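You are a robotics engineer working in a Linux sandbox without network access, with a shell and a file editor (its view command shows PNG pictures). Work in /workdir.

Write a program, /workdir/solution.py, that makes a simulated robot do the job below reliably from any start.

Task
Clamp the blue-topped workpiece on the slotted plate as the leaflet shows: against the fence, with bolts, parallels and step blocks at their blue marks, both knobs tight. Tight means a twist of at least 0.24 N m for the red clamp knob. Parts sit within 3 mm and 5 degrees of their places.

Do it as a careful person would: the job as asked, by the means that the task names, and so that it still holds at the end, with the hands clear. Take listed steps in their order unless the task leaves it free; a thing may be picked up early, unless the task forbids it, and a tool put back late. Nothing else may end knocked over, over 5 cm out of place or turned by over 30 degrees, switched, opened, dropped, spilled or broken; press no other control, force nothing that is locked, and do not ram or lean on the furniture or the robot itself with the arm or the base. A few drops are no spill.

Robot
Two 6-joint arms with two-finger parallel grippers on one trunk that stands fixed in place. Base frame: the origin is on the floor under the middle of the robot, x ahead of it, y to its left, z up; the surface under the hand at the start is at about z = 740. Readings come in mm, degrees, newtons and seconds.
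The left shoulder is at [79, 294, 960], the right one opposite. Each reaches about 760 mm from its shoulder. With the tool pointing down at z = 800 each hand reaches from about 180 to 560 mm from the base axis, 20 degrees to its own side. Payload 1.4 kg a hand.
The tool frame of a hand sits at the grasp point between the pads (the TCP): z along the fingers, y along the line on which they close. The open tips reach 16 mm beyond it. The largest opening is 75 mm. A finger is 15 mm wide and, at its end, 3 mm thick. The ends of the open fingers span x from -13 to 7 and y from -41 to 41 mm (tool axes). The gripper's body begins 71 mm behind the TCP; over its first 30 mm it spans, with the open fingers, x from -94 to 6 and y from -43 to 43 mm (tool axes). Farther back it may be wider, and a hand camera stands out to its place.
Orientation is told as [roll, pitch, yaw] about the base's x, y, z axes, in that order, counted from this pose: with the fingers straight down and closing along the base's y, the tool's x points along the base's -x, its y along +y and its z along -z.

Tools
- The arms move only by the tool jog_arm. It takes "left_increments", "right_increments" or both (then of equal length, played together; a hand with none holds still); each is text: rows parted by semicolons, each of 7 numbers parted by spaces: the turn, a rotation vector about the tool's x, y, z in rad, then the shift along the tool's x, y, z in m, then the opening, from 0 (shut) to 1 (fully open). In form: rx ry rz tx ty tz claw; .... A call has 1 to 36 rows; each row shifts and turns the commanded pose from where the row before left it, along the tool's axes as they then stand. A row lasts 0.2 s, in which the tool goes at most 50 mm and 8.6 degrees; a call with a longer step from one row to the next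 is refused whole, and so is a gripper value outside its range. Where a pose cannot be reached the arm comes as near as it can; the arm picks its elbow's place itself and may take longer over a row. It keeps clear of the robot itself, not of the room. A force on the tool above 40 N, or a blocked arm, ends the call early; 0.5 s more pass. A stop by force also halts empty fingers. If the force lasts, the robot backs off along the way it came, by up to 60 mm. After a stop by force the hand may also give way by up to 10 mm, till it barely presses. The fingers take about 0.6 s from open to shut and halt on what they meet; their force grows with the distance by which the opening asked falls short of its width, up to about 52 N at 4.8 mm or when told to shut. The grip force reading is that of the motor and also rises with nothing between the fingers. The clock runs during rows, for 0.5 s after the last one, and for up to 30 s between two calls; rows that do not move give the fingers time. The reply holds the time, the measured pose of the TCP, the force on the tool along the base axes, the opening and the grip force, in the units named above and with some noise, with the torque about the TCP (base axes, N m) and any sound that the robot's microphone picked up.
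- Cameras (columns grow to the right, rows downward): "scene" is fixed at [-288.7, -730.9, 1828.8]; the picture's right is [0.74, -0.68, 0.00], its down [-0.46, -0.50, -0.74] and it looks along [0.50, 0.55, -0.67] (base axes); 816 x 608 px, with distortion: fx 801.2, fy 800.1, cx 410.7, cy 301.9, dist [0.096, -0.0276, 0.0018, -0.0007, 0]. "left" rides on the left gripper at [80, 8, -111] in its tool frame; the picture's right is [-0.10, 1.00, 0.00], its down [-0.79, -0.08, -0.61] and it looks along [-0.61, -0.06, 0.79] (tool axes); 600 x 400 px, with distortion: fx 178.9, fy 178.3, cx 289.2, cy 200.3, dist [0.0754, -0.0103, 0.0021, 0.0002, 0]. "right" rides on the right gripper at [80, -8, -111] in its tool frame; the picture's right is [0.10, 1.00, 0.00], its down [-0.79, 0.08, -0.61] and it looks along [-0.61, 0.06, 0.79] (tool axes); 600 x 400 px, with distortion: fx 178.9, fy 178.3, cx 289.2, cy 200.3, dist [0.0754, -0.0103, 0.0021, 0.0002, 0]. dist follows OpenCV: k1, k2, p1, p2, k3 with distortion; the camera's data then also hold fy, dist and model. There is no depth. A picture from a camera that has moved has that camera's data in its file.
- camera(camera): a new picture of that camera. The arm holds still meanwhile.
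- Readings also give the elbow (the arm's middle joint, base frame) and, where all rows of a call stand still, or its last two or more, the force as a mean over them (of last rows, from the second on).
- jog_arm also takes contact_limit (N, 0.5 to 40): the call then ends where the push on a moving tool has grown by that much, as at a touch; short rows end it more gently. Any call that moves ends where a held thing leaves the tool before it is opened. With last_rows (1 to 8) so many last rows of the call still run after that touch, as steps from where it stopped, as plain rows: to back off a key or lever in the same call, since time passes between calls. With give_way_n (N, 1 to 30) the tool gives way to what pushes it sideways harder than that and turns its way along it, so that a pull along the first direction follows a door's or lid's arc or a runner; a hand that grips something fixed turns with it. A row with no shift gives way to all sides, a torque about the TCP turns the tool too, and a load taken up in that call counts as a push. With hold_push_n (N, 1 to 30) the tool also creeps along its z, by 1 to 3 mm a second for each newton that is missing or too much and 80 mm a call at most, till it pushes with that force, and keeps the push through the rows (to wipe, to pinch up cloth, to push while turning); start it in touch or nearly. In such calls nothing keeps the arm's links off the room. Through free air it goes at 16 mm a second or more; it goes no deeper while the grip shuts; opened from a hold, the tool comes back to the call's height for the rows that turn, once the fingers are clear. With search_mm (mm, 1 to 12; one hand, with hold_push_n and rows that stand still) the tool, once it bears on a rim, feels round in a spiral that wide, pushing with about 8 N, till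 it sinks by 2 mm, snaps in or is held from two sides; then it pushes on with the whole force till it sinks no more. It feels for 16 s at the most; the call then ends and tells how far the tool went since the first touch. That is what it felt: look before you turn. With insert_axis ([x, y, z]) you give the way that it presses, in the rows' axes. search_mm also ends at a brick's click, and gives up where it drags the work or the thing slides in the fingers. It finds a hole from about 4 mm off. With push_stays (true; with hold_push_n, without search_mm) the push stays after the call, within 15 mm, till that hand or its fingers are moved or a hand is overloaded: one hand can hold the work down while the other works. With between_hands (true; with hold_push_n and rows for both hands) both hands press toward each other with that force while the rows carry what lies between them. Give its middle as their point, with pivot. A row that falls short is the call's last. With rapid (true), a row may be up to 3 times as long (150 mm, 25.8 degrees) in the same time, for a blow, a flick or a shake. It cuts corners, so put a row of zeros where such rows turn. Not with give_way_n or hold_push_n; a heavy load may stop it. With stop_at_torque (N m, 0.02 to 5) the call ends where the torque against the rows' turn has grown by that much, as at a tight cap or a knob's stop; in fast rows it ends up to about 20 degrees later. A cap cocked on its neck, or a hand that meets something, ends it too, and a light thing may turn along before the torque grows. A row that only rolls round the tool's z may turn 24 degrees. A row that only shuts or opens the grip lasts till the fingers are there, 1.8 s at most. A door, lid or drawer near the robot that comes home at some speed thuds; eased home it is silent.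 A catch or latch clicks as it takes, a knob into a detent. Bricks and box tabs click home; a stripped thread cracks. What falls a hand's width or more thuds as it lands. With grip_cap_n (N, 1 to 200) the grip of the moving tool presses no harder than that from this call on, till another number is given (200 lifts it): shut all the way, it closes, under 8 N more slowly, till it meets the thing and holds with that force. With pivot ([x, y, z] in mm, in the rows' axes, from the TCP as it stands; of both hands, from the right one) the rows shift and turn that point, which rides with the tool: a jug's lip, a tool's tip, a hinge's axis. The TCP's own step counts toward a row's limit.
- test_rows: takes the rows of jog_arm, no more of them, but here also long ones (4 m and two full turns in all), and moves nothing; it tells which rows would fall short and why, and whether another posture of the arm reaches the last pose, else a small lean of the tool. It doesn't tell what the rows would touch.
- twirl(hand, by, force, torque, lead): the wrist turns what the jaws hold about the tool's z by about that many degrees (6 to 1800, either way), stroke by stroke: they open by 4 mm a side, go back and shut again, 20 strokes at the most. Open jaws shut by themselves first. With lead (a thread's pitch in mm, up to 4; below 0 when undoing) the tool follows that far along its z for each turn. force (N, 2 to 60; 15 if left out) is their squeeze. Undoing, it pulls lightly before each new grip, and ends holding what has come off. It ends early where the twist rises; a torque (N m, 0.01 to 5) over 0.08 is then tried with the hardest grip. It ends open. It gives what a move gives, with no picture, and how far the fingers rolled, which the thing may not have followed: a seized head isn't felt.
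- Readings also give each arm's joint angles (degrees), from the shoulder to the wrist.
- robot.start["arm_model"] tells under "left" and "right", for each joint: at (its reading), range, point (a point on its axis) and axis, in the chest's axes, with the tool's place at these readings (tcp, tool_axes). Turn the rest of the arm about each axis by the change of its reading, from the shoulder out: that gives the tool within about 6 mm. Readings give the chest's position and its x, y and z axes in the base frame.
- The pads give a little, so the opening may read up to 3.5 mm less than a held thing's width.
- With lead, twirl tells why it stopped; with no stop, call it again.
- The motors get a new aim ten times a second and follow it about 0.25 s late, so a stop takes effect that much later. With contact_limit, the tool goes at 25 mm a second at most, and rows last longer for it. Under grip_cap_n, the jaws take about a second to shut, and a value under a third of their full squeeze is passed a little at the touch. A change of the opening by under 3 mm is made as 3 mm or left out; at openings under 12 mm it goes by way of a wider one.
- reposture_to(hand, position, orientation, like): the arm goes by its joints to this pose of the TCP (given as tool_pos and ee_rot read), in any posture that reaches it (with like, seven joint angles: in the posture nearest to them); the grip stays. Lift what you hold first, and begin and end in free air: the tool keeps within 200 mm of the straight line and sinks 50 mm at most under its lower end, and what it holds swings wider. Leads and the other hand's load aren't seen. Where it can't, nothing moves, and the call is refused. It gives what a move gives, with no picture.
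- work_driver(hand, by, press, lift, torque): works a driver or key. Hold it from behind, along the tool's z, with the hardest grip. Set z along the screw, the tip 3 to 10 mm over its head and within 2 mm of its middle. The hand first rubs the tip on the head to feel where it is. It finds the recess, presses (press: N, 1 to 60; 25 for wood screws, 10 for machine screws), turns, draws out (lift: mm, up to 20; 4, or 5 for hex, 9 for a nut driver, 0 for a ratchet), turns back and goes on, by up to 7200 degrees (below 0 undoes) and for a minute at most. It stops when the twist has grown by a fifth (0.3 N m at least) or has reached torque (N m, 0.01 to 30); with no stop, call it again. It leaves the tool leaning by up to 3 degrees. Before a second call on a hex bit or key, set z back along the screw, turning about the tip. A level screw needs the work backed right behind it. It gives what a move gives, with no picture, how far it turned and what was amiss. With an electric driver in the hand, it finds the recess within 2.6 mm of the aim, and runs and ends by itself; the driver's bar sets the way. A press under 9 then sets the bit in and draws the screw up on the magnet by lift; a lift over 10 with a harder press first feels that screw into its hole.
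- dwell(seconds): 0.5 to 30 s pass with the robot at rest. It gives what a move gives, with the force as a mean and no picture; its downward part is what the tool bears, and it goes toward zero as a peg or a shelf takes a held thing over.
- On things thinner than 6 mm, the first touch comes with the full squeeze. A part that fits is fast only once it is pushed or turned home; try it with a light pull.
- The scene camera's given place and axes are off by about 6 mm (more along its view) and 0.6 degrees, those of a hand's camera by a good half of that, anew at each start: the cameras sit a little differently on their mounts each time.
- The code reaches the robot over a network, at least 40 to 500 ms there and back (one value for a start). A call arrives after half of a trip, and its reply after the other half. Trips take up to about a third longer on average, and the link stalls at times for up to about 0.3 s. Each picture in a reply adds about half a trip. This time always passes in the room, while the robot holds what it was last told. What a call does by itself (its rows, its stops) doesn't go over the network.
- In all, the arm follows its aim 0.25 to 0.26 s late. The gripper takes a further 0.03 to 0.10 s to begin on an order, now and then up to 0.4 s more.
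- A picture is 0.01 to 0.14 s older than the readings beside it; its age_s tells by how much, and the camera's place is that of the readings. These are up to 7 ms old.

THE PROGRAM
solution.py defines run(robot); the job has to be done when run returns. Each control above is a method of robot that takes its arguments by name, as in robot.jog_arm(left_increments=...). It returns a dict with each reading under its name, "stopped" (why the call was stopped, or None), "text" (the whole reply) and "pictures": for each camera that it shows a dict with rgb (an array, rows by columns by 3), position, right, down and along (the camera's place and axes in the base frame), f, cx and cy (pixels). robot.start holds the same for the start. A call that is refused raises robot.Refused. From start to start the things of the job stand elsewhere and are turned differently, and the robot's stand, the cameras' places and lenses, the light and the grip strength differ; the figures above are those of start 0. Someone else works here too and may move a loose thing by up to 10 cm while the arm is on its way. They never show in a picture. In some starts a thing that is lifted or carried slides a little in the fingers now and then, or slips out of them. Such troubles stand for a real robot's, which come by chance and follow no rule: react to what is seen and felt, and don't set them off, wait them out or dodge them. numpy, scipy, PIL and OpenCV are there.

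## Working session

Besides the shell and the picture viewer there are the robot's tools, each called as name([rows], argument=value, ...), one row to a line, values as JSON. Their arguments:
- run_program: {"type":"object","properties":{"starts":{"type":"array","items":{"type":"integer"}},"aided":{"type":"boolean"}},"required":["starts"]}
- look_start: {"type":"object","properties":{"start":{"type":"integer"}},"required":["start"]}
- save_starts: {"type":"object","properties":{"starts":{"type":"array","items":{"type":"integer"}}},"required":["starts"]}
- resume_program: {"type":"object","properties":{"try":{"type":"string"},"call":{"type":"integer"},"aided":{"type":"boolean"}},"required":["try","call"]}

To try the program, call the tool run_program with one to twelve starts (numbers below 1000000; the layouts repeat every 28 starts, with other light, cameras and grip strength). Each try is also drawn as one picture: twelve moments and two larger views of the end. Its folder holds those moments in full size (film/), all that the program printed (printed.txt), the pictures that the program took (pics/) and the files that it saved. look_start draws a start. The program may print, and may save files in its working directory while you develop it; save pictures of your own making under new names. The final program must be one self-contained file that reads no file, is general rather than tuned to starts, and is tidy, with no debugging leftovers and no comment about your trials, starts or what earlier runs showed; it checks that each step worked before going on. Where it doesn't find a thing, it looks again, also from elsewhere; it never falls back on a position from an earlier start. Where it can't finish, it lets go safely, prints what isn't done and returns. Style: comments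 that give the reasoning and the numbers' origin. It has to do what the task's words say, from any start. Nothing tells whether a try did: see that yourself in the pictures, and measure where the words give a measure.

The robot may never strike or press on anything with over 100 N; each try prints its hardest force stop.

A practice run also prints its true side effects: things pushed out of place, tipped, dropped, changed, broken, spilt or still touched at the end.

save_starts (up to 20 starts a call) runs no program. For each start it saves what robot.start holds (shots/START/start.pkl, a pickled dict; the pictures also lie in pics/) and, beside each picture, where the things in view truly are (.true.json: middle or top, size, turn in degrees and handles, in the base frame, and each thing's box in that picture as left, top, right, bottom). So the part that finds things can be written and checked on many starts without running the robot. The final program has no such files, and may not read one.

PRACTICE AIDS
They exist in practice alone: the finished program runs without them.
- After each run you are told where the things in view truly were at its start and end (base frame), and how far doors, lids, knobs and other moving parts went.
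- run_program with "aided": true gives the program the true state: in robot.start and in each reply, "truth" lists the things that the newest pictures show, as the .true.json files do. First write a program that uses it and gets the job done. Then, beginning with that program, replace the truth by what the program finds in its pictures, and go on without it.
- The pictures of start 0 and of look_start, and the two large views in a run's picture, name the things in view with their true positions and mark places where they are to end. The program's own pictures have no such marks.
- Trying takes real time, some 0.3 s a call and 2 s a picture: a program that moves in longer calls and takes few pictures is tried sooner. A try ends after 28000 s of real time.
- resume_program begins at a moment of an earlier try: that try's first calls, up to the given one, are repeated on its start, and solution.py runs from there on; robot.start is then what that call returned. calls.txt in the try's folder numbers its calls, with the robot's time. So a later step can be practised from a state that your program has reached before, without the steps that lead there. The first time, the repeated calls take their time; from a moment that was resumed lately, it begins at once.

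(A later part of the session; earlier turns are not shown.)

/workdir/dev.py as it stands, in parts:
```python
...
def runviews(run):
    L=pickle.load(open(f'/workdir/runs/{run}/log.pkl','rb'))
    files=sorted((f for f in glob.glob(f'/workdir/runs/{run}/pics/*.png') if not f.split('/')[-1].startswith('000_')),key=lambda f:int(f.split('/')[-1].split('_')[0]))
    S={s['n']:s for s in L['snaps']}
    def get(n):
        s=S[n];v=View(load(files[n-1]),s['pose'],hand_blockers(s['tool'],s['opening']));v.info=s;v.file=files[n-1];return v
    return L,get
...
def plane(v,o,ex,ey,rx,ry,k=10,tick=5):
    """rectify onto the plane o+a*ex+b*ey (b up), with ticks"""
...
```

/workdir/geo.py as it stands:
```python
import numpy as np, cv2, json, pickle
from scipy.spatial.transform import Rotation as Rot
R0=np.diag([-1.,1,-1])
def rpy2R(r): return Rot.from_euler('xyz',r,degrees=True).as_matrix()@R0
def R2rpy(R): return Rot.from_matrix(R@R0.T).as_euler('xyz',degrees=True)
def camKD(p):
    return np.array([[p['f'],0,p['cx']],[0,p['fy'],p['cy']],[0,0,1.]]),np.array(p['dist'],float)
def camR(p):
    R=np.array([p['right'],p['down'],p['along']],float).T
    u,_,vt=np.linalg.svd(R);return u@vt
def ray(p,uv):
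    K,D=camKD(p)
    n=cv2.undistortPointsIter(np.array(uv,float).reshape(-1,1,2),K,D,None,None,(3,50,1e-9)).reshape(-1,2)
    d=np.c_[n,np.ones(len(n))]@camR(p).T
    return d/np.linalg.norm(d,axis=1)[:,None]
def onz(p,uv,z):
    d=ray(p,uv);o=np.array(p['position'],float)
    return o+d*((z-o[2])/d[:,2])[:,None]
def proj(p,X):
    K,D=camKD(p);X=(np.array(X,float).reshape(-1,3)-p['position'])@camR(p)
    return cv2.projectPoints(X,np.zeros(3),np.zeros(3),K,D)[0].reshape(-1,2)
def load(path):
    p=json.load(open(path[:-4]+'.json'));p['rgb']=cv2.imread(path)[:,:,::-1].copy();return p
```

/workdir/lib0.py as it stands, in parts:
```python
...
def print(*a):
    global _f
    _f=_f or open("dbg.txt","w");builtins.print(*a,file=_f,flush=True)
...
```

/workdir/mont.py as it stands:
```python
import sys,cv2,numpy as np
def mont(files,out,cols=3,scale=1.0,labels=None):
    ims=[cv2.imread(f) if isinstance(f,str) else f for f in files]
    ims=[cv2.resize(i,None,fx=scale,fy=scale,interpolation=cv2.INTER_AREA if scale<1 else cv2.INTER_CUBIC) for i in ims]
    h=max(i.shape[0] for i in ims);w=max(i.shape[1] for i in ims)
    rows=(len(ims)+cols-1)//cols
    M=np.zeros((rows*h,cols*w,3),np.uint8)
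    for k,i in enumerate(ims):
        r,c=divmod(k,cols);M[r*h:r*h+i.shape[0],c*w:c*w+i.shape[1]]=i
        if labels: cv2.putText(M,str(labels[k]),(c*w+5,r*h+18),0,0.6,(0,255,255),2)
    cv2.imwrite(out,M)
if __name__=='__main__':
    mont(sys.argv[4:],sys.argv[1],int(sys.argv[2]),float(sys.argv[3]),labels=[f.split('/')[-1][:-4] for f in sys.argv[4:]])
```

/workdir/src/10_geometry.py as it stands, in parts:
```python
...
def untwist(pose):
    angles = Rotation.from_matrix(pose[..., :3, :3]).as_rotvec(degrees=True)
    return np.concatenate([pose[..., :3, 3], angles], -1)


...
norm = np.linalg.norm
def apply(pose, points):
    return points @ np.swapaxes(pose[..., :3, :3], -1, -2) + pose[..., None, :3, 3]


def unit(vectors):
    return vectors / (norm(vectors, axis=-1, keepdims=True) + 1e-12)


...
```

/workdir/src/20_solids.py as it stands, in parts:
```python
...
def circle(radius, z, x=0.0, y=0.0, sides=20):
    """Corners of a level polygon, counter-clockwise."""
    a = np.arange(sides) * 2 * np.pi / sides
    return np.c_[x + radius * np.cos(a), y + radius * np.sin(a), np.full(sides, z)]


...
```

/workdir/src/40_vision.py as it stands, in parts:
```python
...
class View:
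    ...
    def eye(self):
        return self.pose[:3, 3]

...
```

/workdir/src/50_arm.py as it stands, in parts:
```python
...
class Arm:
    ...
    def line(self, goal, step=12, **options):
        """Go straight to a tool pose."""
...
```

View /workdir/tmp/a.png

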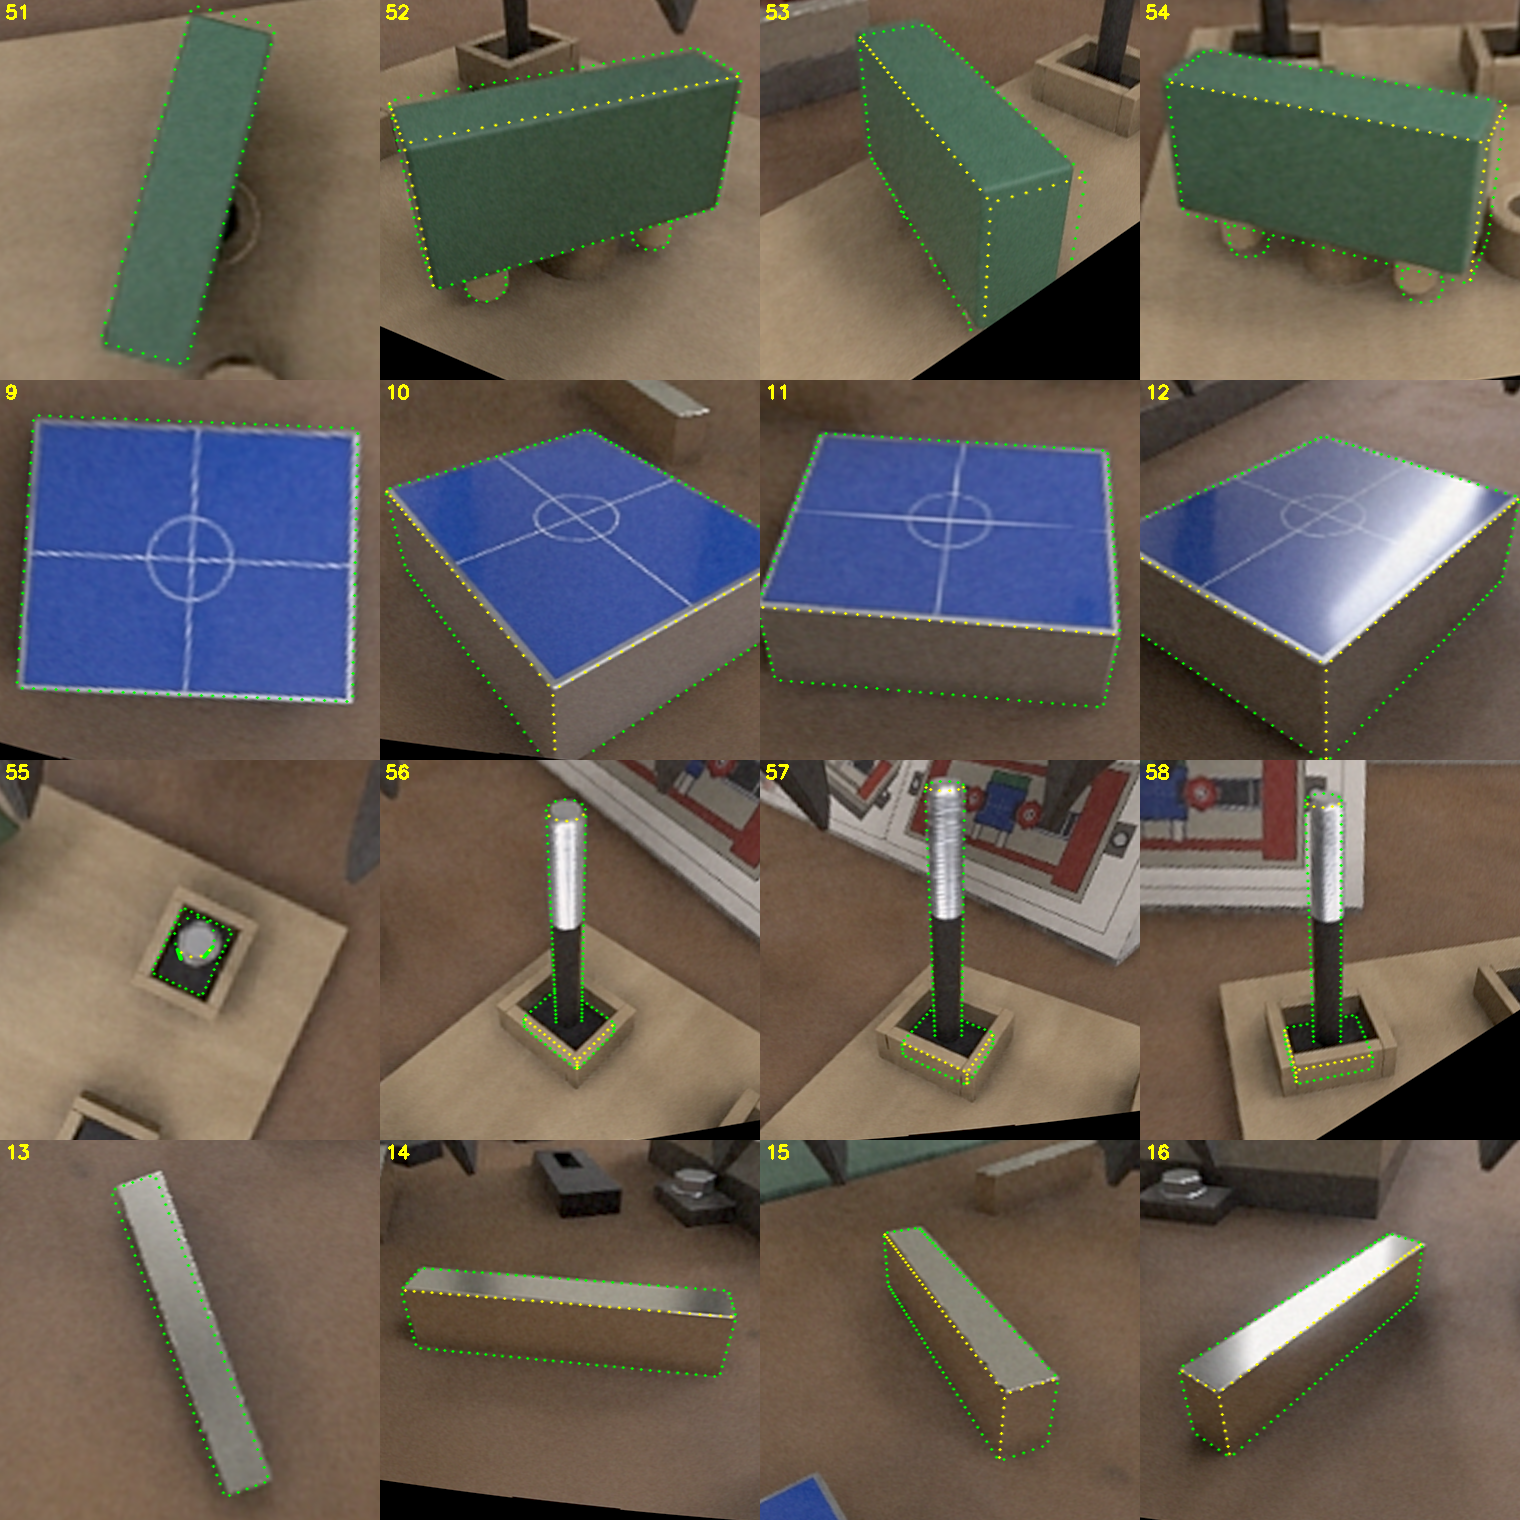

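View /workdir/tmp/b.png

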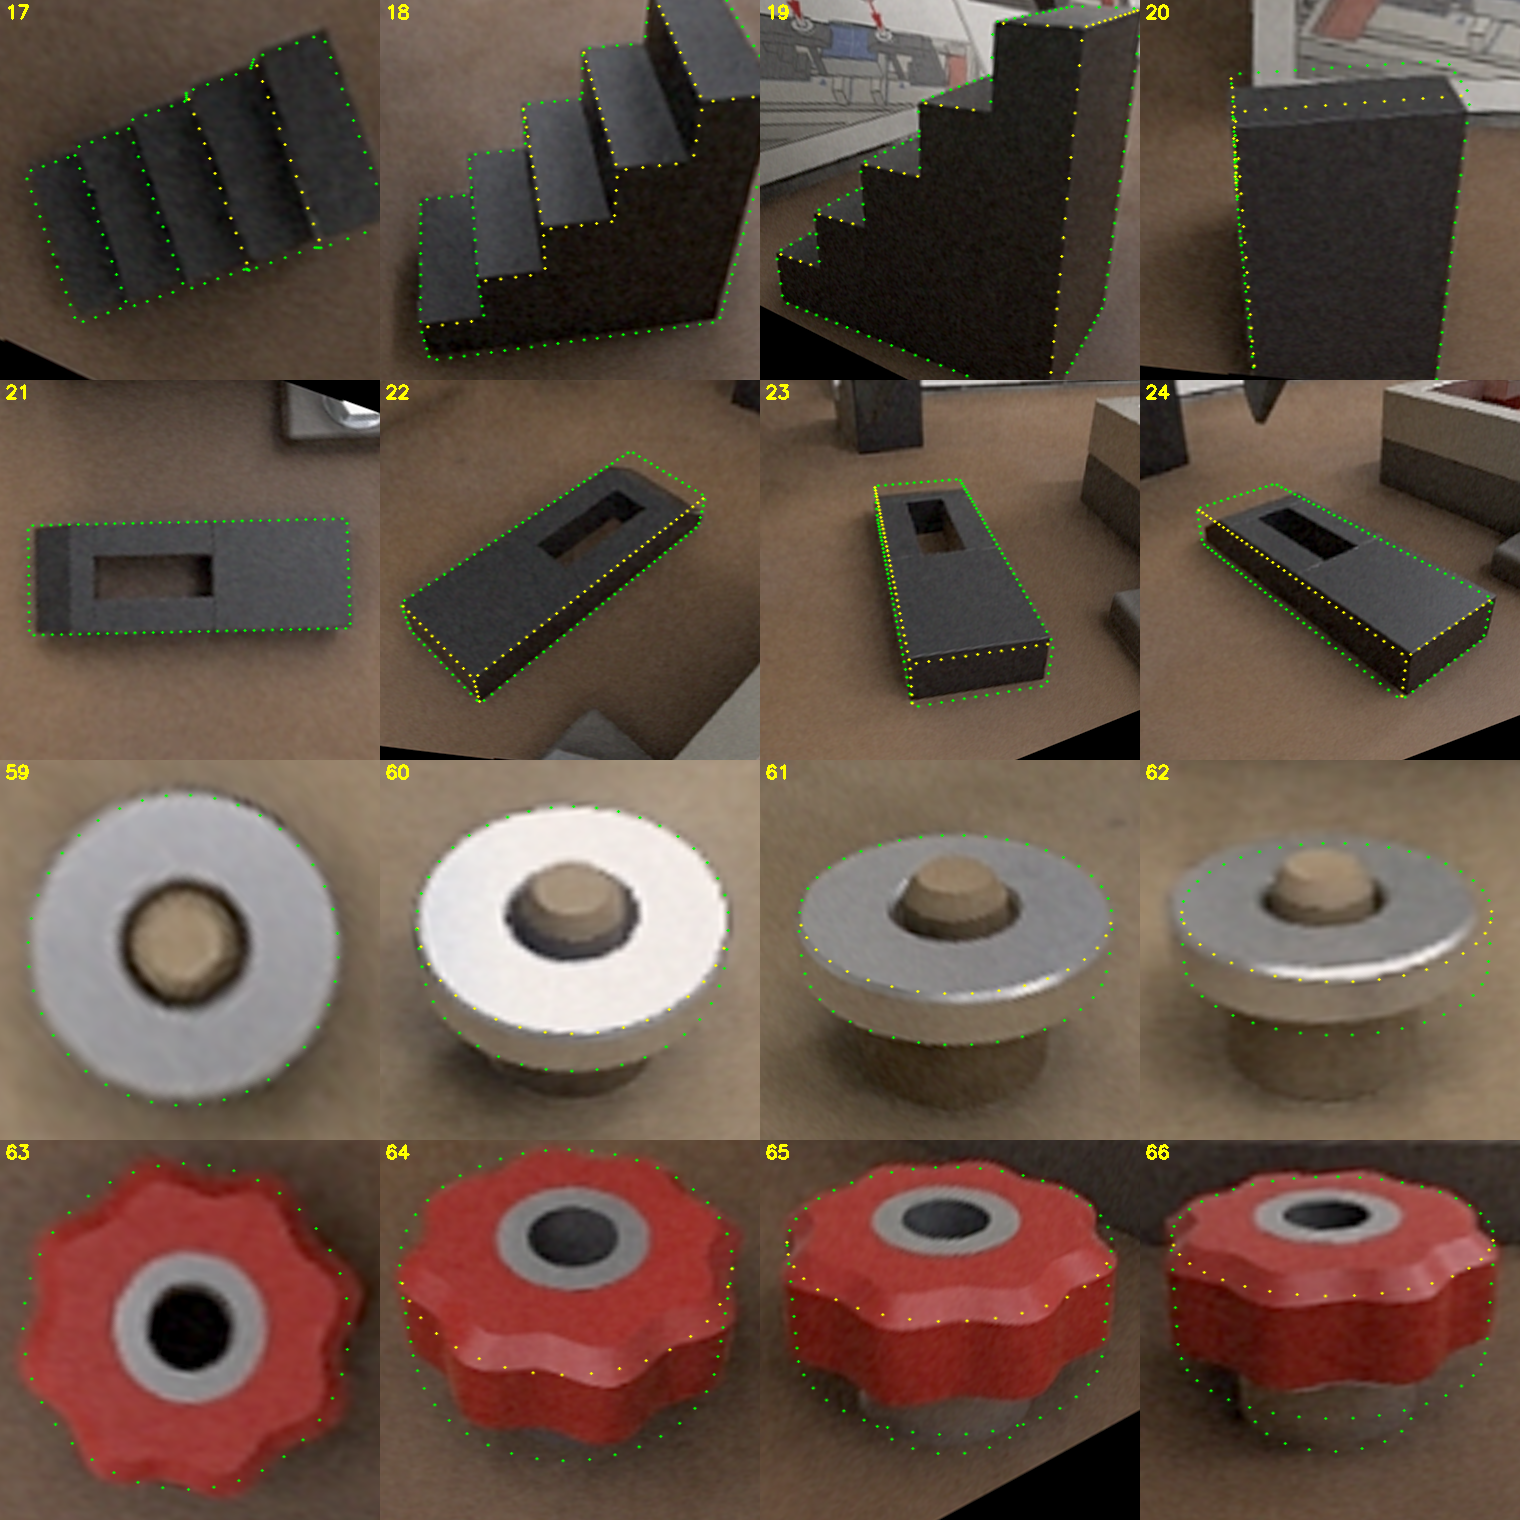

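```bash
cd /workdir && python - <<'E'
from dev import *
L,get=runviews('015_start2');P=pickle.load(open('tmp/P15.pkl','rb'))
def pl(n,k,o,ex,ey,rx,ry,s=10,tick=5):
    T=P[k];return plane(get(n),apply(T,np.array([o],float))[0],T[:3,:3]@ex,T[:3,:3]@ey,rx,ry,s,tick)
x,y,z=np.eye(3)
K='red clamp knob';S='strap clamp';B='slot bolt';W='thick washer'
def face(n,k,o,rx,ry,s,tick=5):
    T=P[k];v=get(n);d=T[:3,3]-v.eye;d[2]=0;d=unit(d);return plane(v,apply(T,np.array([o],float))[0],np.cross(d,z),z,rx,ry,s,tick)
ims=[pl(63,K,(0,0,19),x,y,(-20,20),(-20,20),12),face(66,K,(0,0,0),(-20,20),(-10,30),12),face(62,W,(0,0,0),(-20,20),(-20,20),12),
 pl(21,S,(0,0,10),x,y,(-40,40),(-20,20),6),pl(22,S,(0,-12,0),x,z,(-40,40),(-20,20),6),pl(24,S,(0,12,0),x,z,(-40,40),(-20,20),6),
 face(58,B,(0,0,0),(-20,20),(0,80),6),pl(55,B,(0,0,10),x,y,(-20,20),(-20,20),12),pl(57,B,(0,0,10),x,y,(-20,20),(-20,20),12)]
mont(ims,'tmp/a.png',3,1)
print({k:untwist(v) for k,v in P.items()})
E
```

```text
{'stop fence': array([  43.85, -231.55,  -20.84,   -0.25,    0.  ,  -97.52]), 'blue-topped workpiece': array([-149.62,  169.81,  -30.34,    0.3 ,   -0.08,  -99.69]), 'slot bolt': array([ 117.07, -197.25,  -23.2 ,   -0.34,   -0.41,  -74.39]), 'short parallel': array([-71.01, 220.91, -29.94,   0.09,  -0.03, -22.49]), 'tall step block': array([ 147.69,  196.03,  -29.64,   -0.17,    0.29, -171.46]), 'strap clamp': array([ 39.34, 192.78, -30.38,  -0.23,  -0.27, 179.15]), 'thick washer': array([ -27.97, -238.47,  -13.46,   -0.  ,    0.34,  -74.06]), 'red clamp knob': array([-111.27, -108.25,  -30.92,   -0.15,   -0.08,  119.19])}
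```

View /workdir/tmp/a.png

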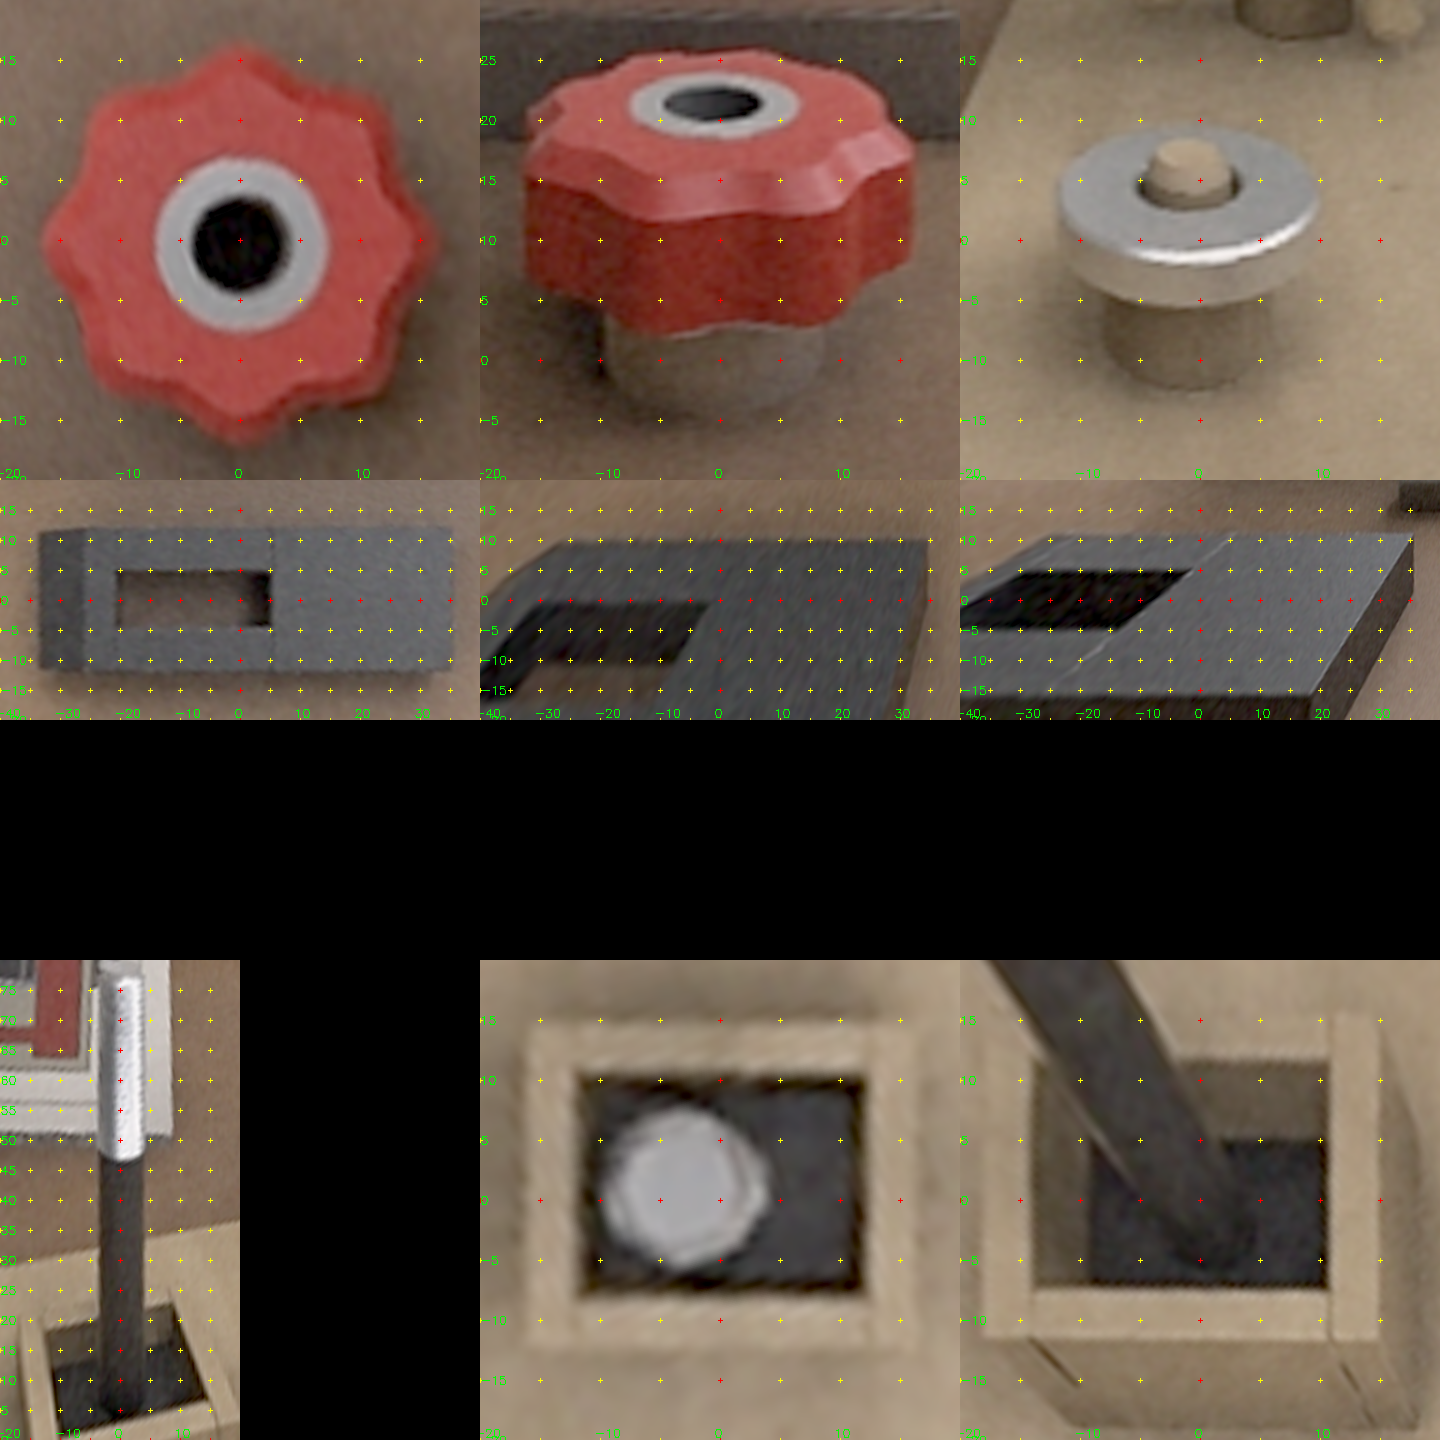

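```bash
cd /workdir && ls runs; ls tmp | head -80; python - <<'E'
from dev import *
import os
fs=sorted(glob.glob('runs/006_start1/pics/*.png'));print(len(fs))
mont(fs[:36],'tmp/a.png',6,.42,[f.split('/')[-1][:9] for f in fs[:36]])
E
```

```text
002_start1
004_start0
005_start1
006_start1
007_start13
007_start2
008_start12
008_start16
008_start18
008_start25
008_start3
008_start9
009_start1
010_start13
010_start2
011_start1
011_start12
012_start5
013_start7
014_start2
015_start2
P15.pkl
T_002_left.npy
T_005_left.npy
T_007_left.npy
T_010_left.npy
T_012_left.npy
T_015_left.npy
T_017_left.npy
T_027_left.npy
T_034_right.npy
T_036_right.npy
T_039_right.npy
a.png
b.png
cal_007_start13.pkl
cal_007_start2.pkl
fing.pkl
m.png
m1.png
m1.py
m2.png
22
```

View /workdir/tmp/a.png

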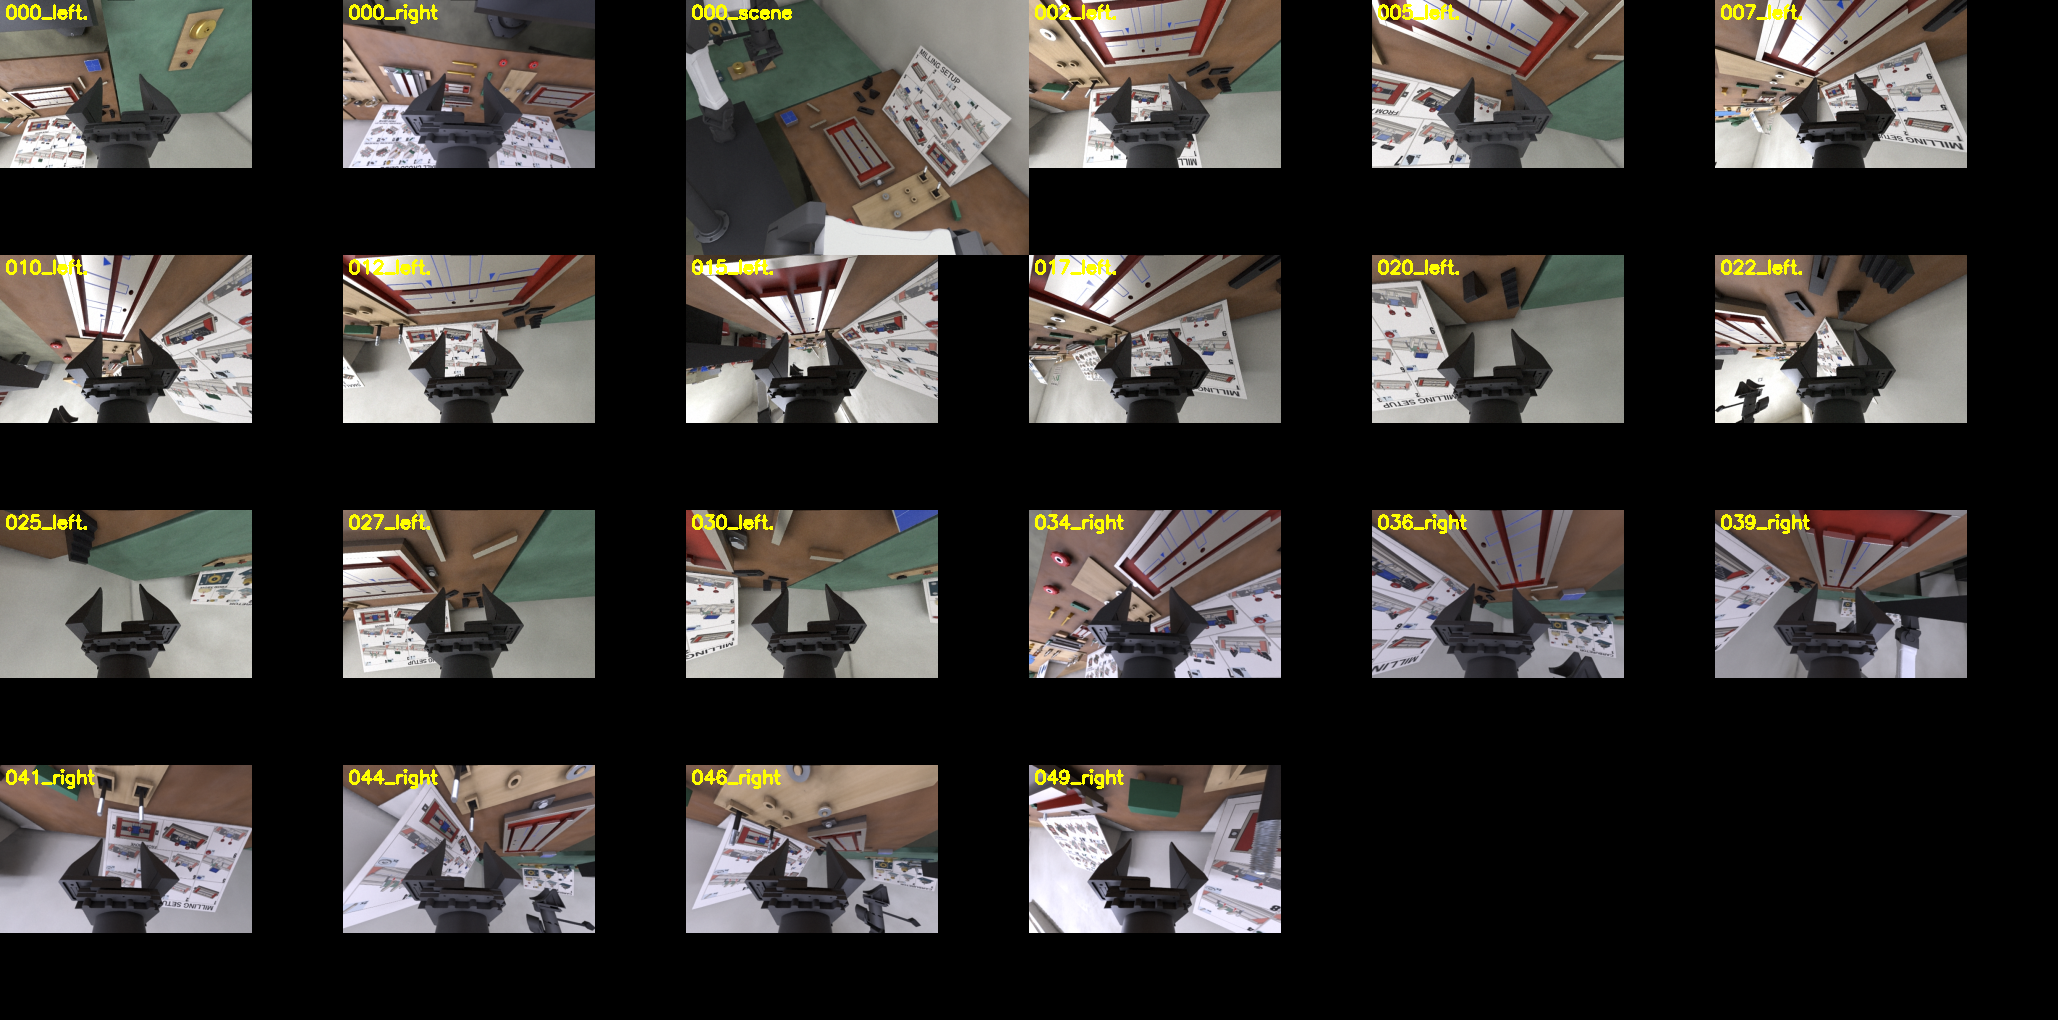

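```bash
cd /workdir && python - <<'E'
from dev import *
L,get=runviews('015_start2');P=pickle.load(open('tmp/P15.pkl','rb'))
x,y,z=np.eye(3)
b=np.array([[567,-158],[585,-223]])-[450,40];w=np.array([[422,-198],[440,-264]])-[450,40]
ex=unit(b.mean(0)-w.mean(0));print(norm(b.mean(0)-w.mean(0)),norm(b[0]-b[1]),norm(w[0]-w[1]))
o=np.r_[b.mean(0)-110*ex,-22];ex=np.r_[ex,0];ey=np.cross(z,ex)
ims=[plane(get(n),o+[0,0,h],ex,ey,(-170,170),(-80,80),2.5,10) for n,h in((51,0),(51,10),(55,0),(55,12),(59,0),(59,10))]
mont(ims,'tmp/a.png',2,1)
ims=[plane(get(n),(205,0,-30),-y,(.5,0,.866),(-260,260),(-30,340),1.5,20) for n in (25,28,57,58)]
mont(ims,'tmp/b.png',2,1)
E
```

```text
150.54982563922152 67.446274915669 68.41052550594829
```

View /workdir/tmp/a.png

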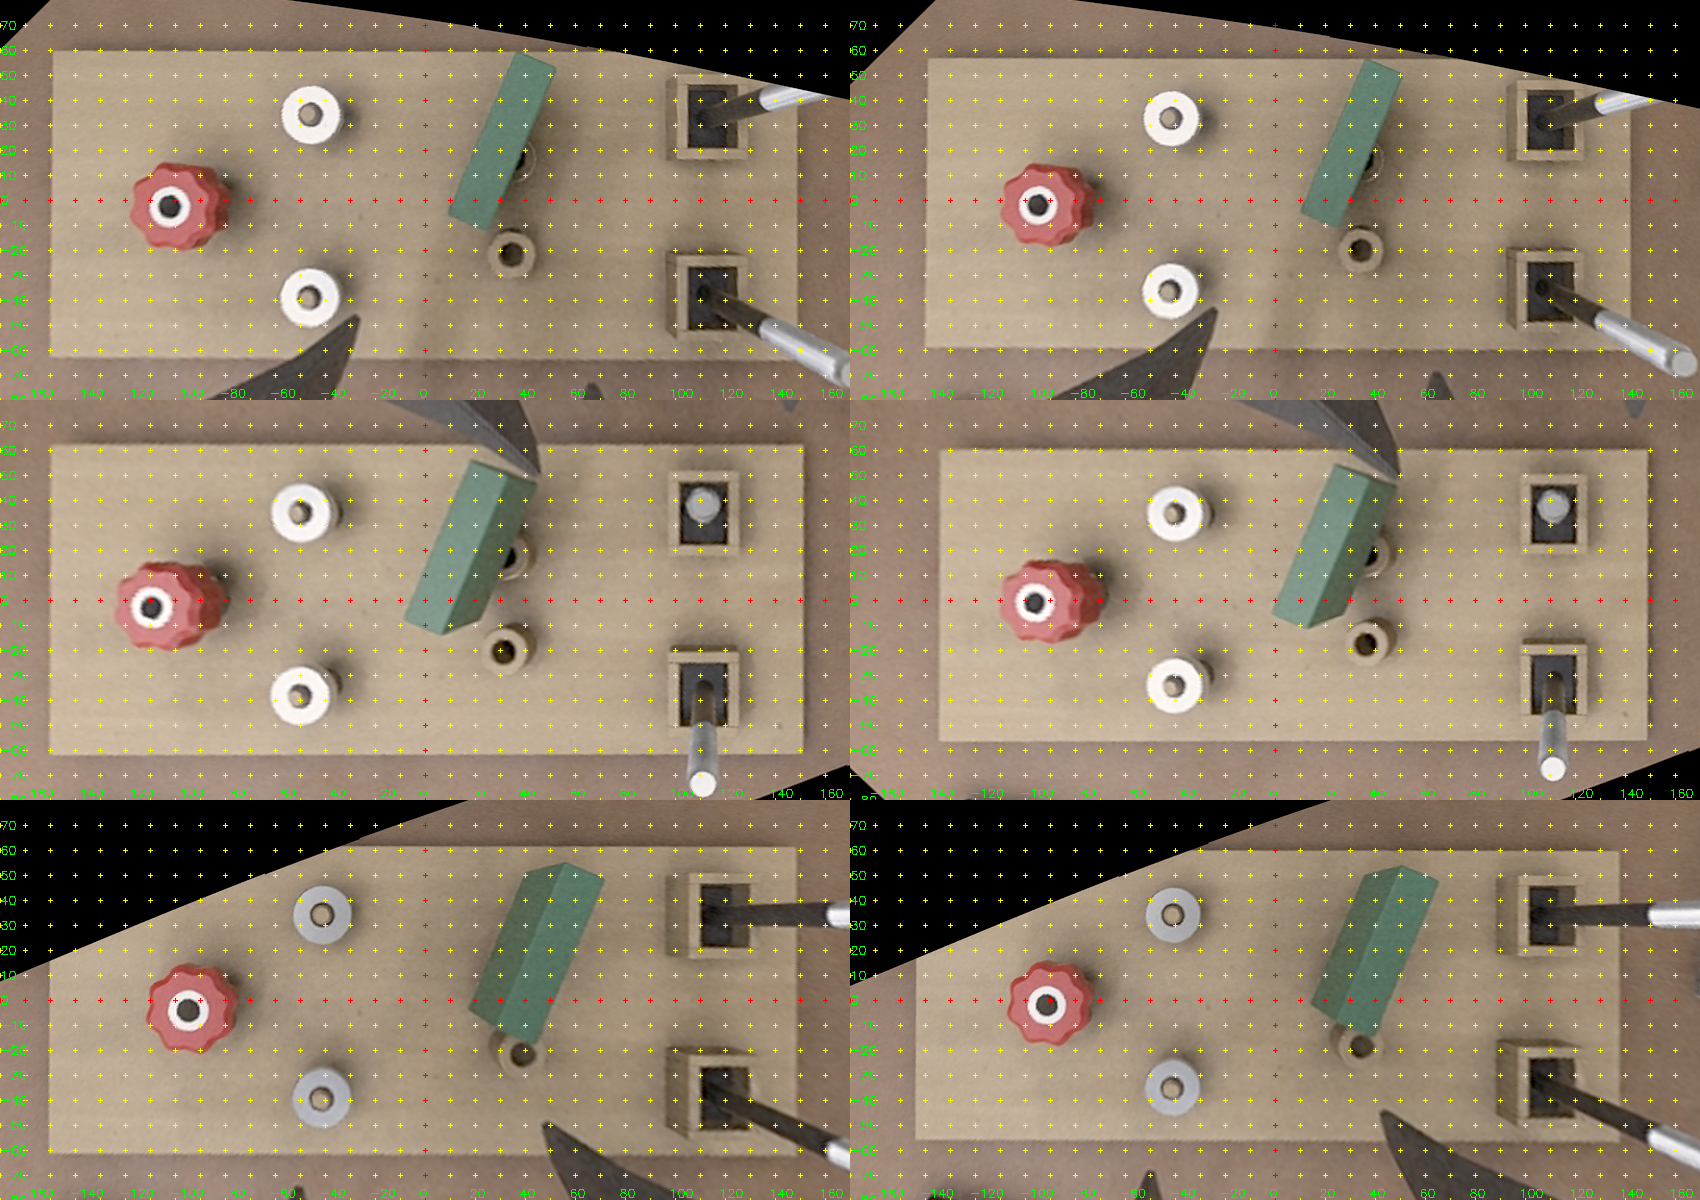

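View /workdir/tmp/b.png

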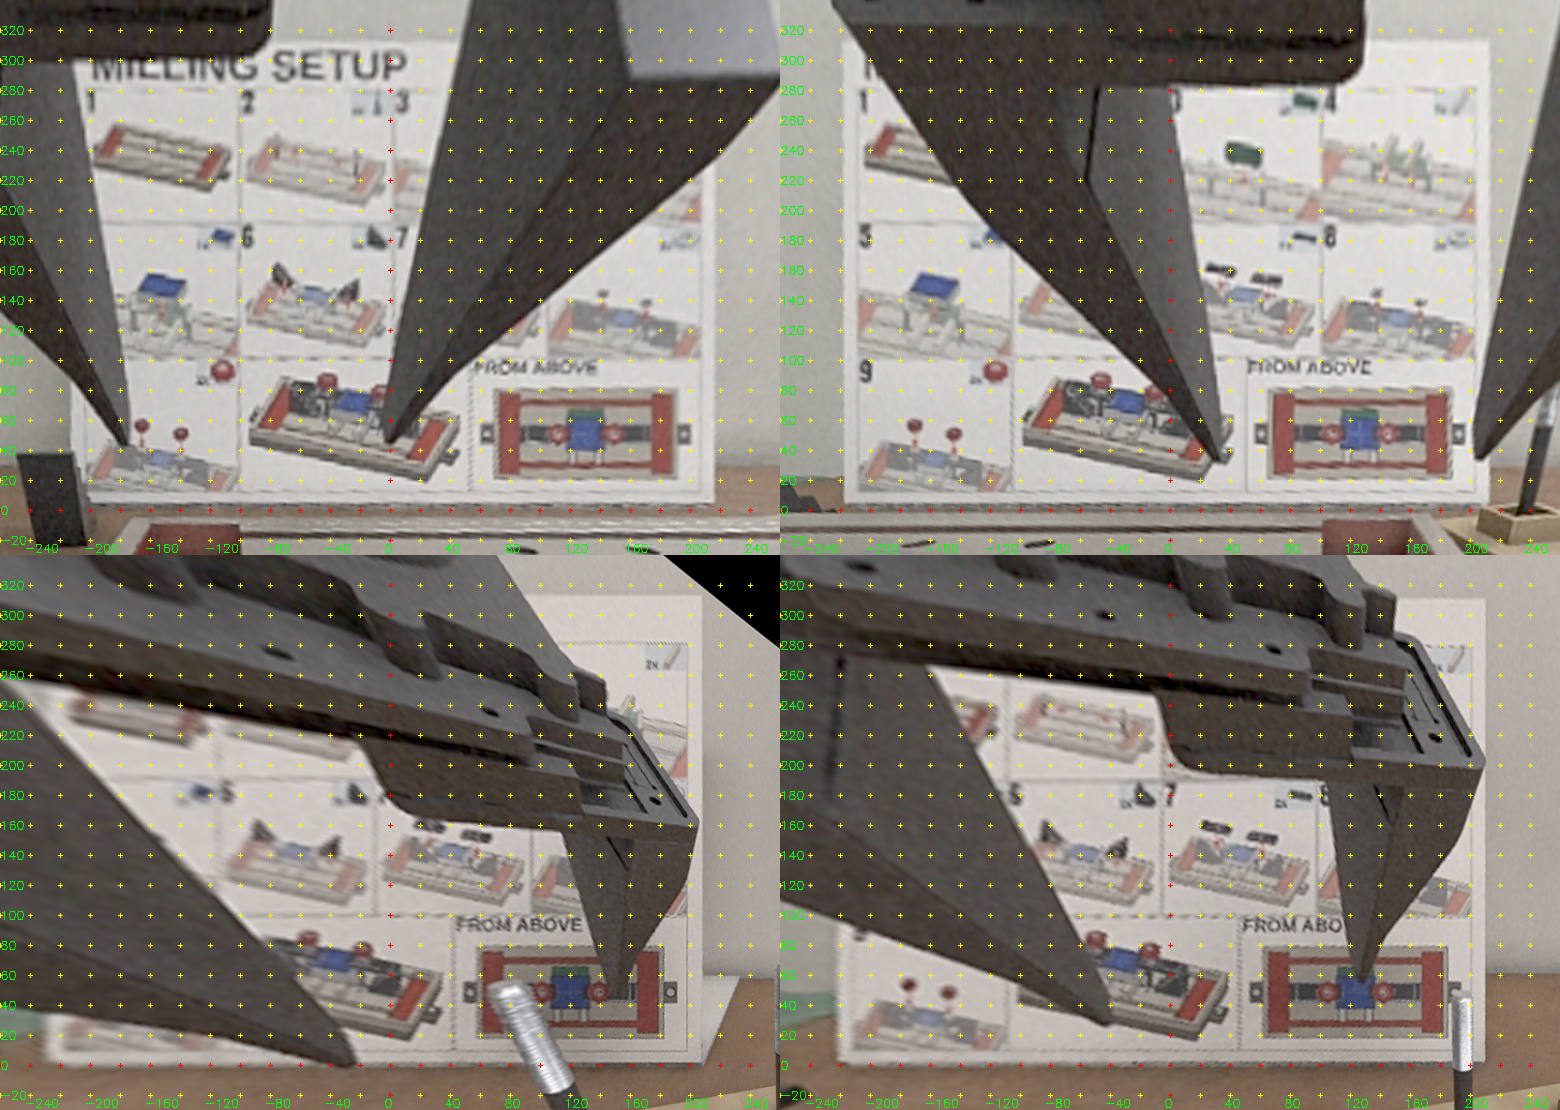

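```bash
cd /workdir && python - <<'E'
from dev import *
im=np.full((900,1300,3),255,np.uint8)
col={'workp':(255,0,0),'parallel':(150,150,150),'block':(0,0,0),'strap':(0,120,200),'fence':(0,160,0),'knob':(0,0,255),'slot bolt':(255,0,255),'thick washer':(200,200,0),'kit board':(0,200,255)}
oth={}
for s in range(28):
    T={}
    for f in glob.glob(f'shots/{s}/pics/*.true.json'):
        J=json.load(open(f));J=J if isinstance(J,list) else J.get('things',J)
        for t in J: T[t['name'],tuple(t.get('centre',[0,0,0]))]=t
    for (n,c),t in T.items():
        k=[k for k in col if k in n and ('red clamp' in n or 'knob' not in n) and ('step' in n or 'block' not in n)]
        p=(int(650-c[1]),int(900-c[0]))
        if k: cv2.circle(im,p,4,col[k[0]],-1);cv2.putText(im,str(s),(p[0]+4,p[1]),0,.3,col[k[0]],1)
        elif abs(c[1])<520: oth.setdefault(n,[]).append((s,c,t.get('size')));cv2.drawMarker(im,p,(180,120,180),cv2.MARKER_TILTED_CROSS,6)
for y in range(-600,601,100): cv2.line(im,(650-y,0),(650-y,900),(220,220,220));cv2.putText(im,str(y),(650-y,890),0,.4,(0,0,0))
for x in range(100,900,100): cv2.line(im,(0,900-x),(1300,900-x),(220,220,220));cv2.putText(im,str(x),(0,900-x),0,.4,(0,0,0))
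for y in (300,-300):
    for r in (525,640): cv2.circle(im,(650-y,840),r,(200,200,255),1)
cv2.imwrite('tmp/a.png',im)
for n,v in oth.items(): print(n,len(v),v[0][2],'ymax',max(c[1] for s,c,z in v),'ymin',min(c[1] for s,c,z in v),'z',set(c[2] for s,c,z in v))
E
```

```text
short gib strip 6 [15.0, 110.0, 22.0] ymax -436.0 ymin -486.0 z {751.0}
long gib strip 6 [15.0, 134.0, 22.0] ymax -448.0 ymin -498.0 z {751.0}
bearing cap 12 [56.0, 17.0, 12.0] ymax -305.0 ymin -505.0 z {746.0}
```

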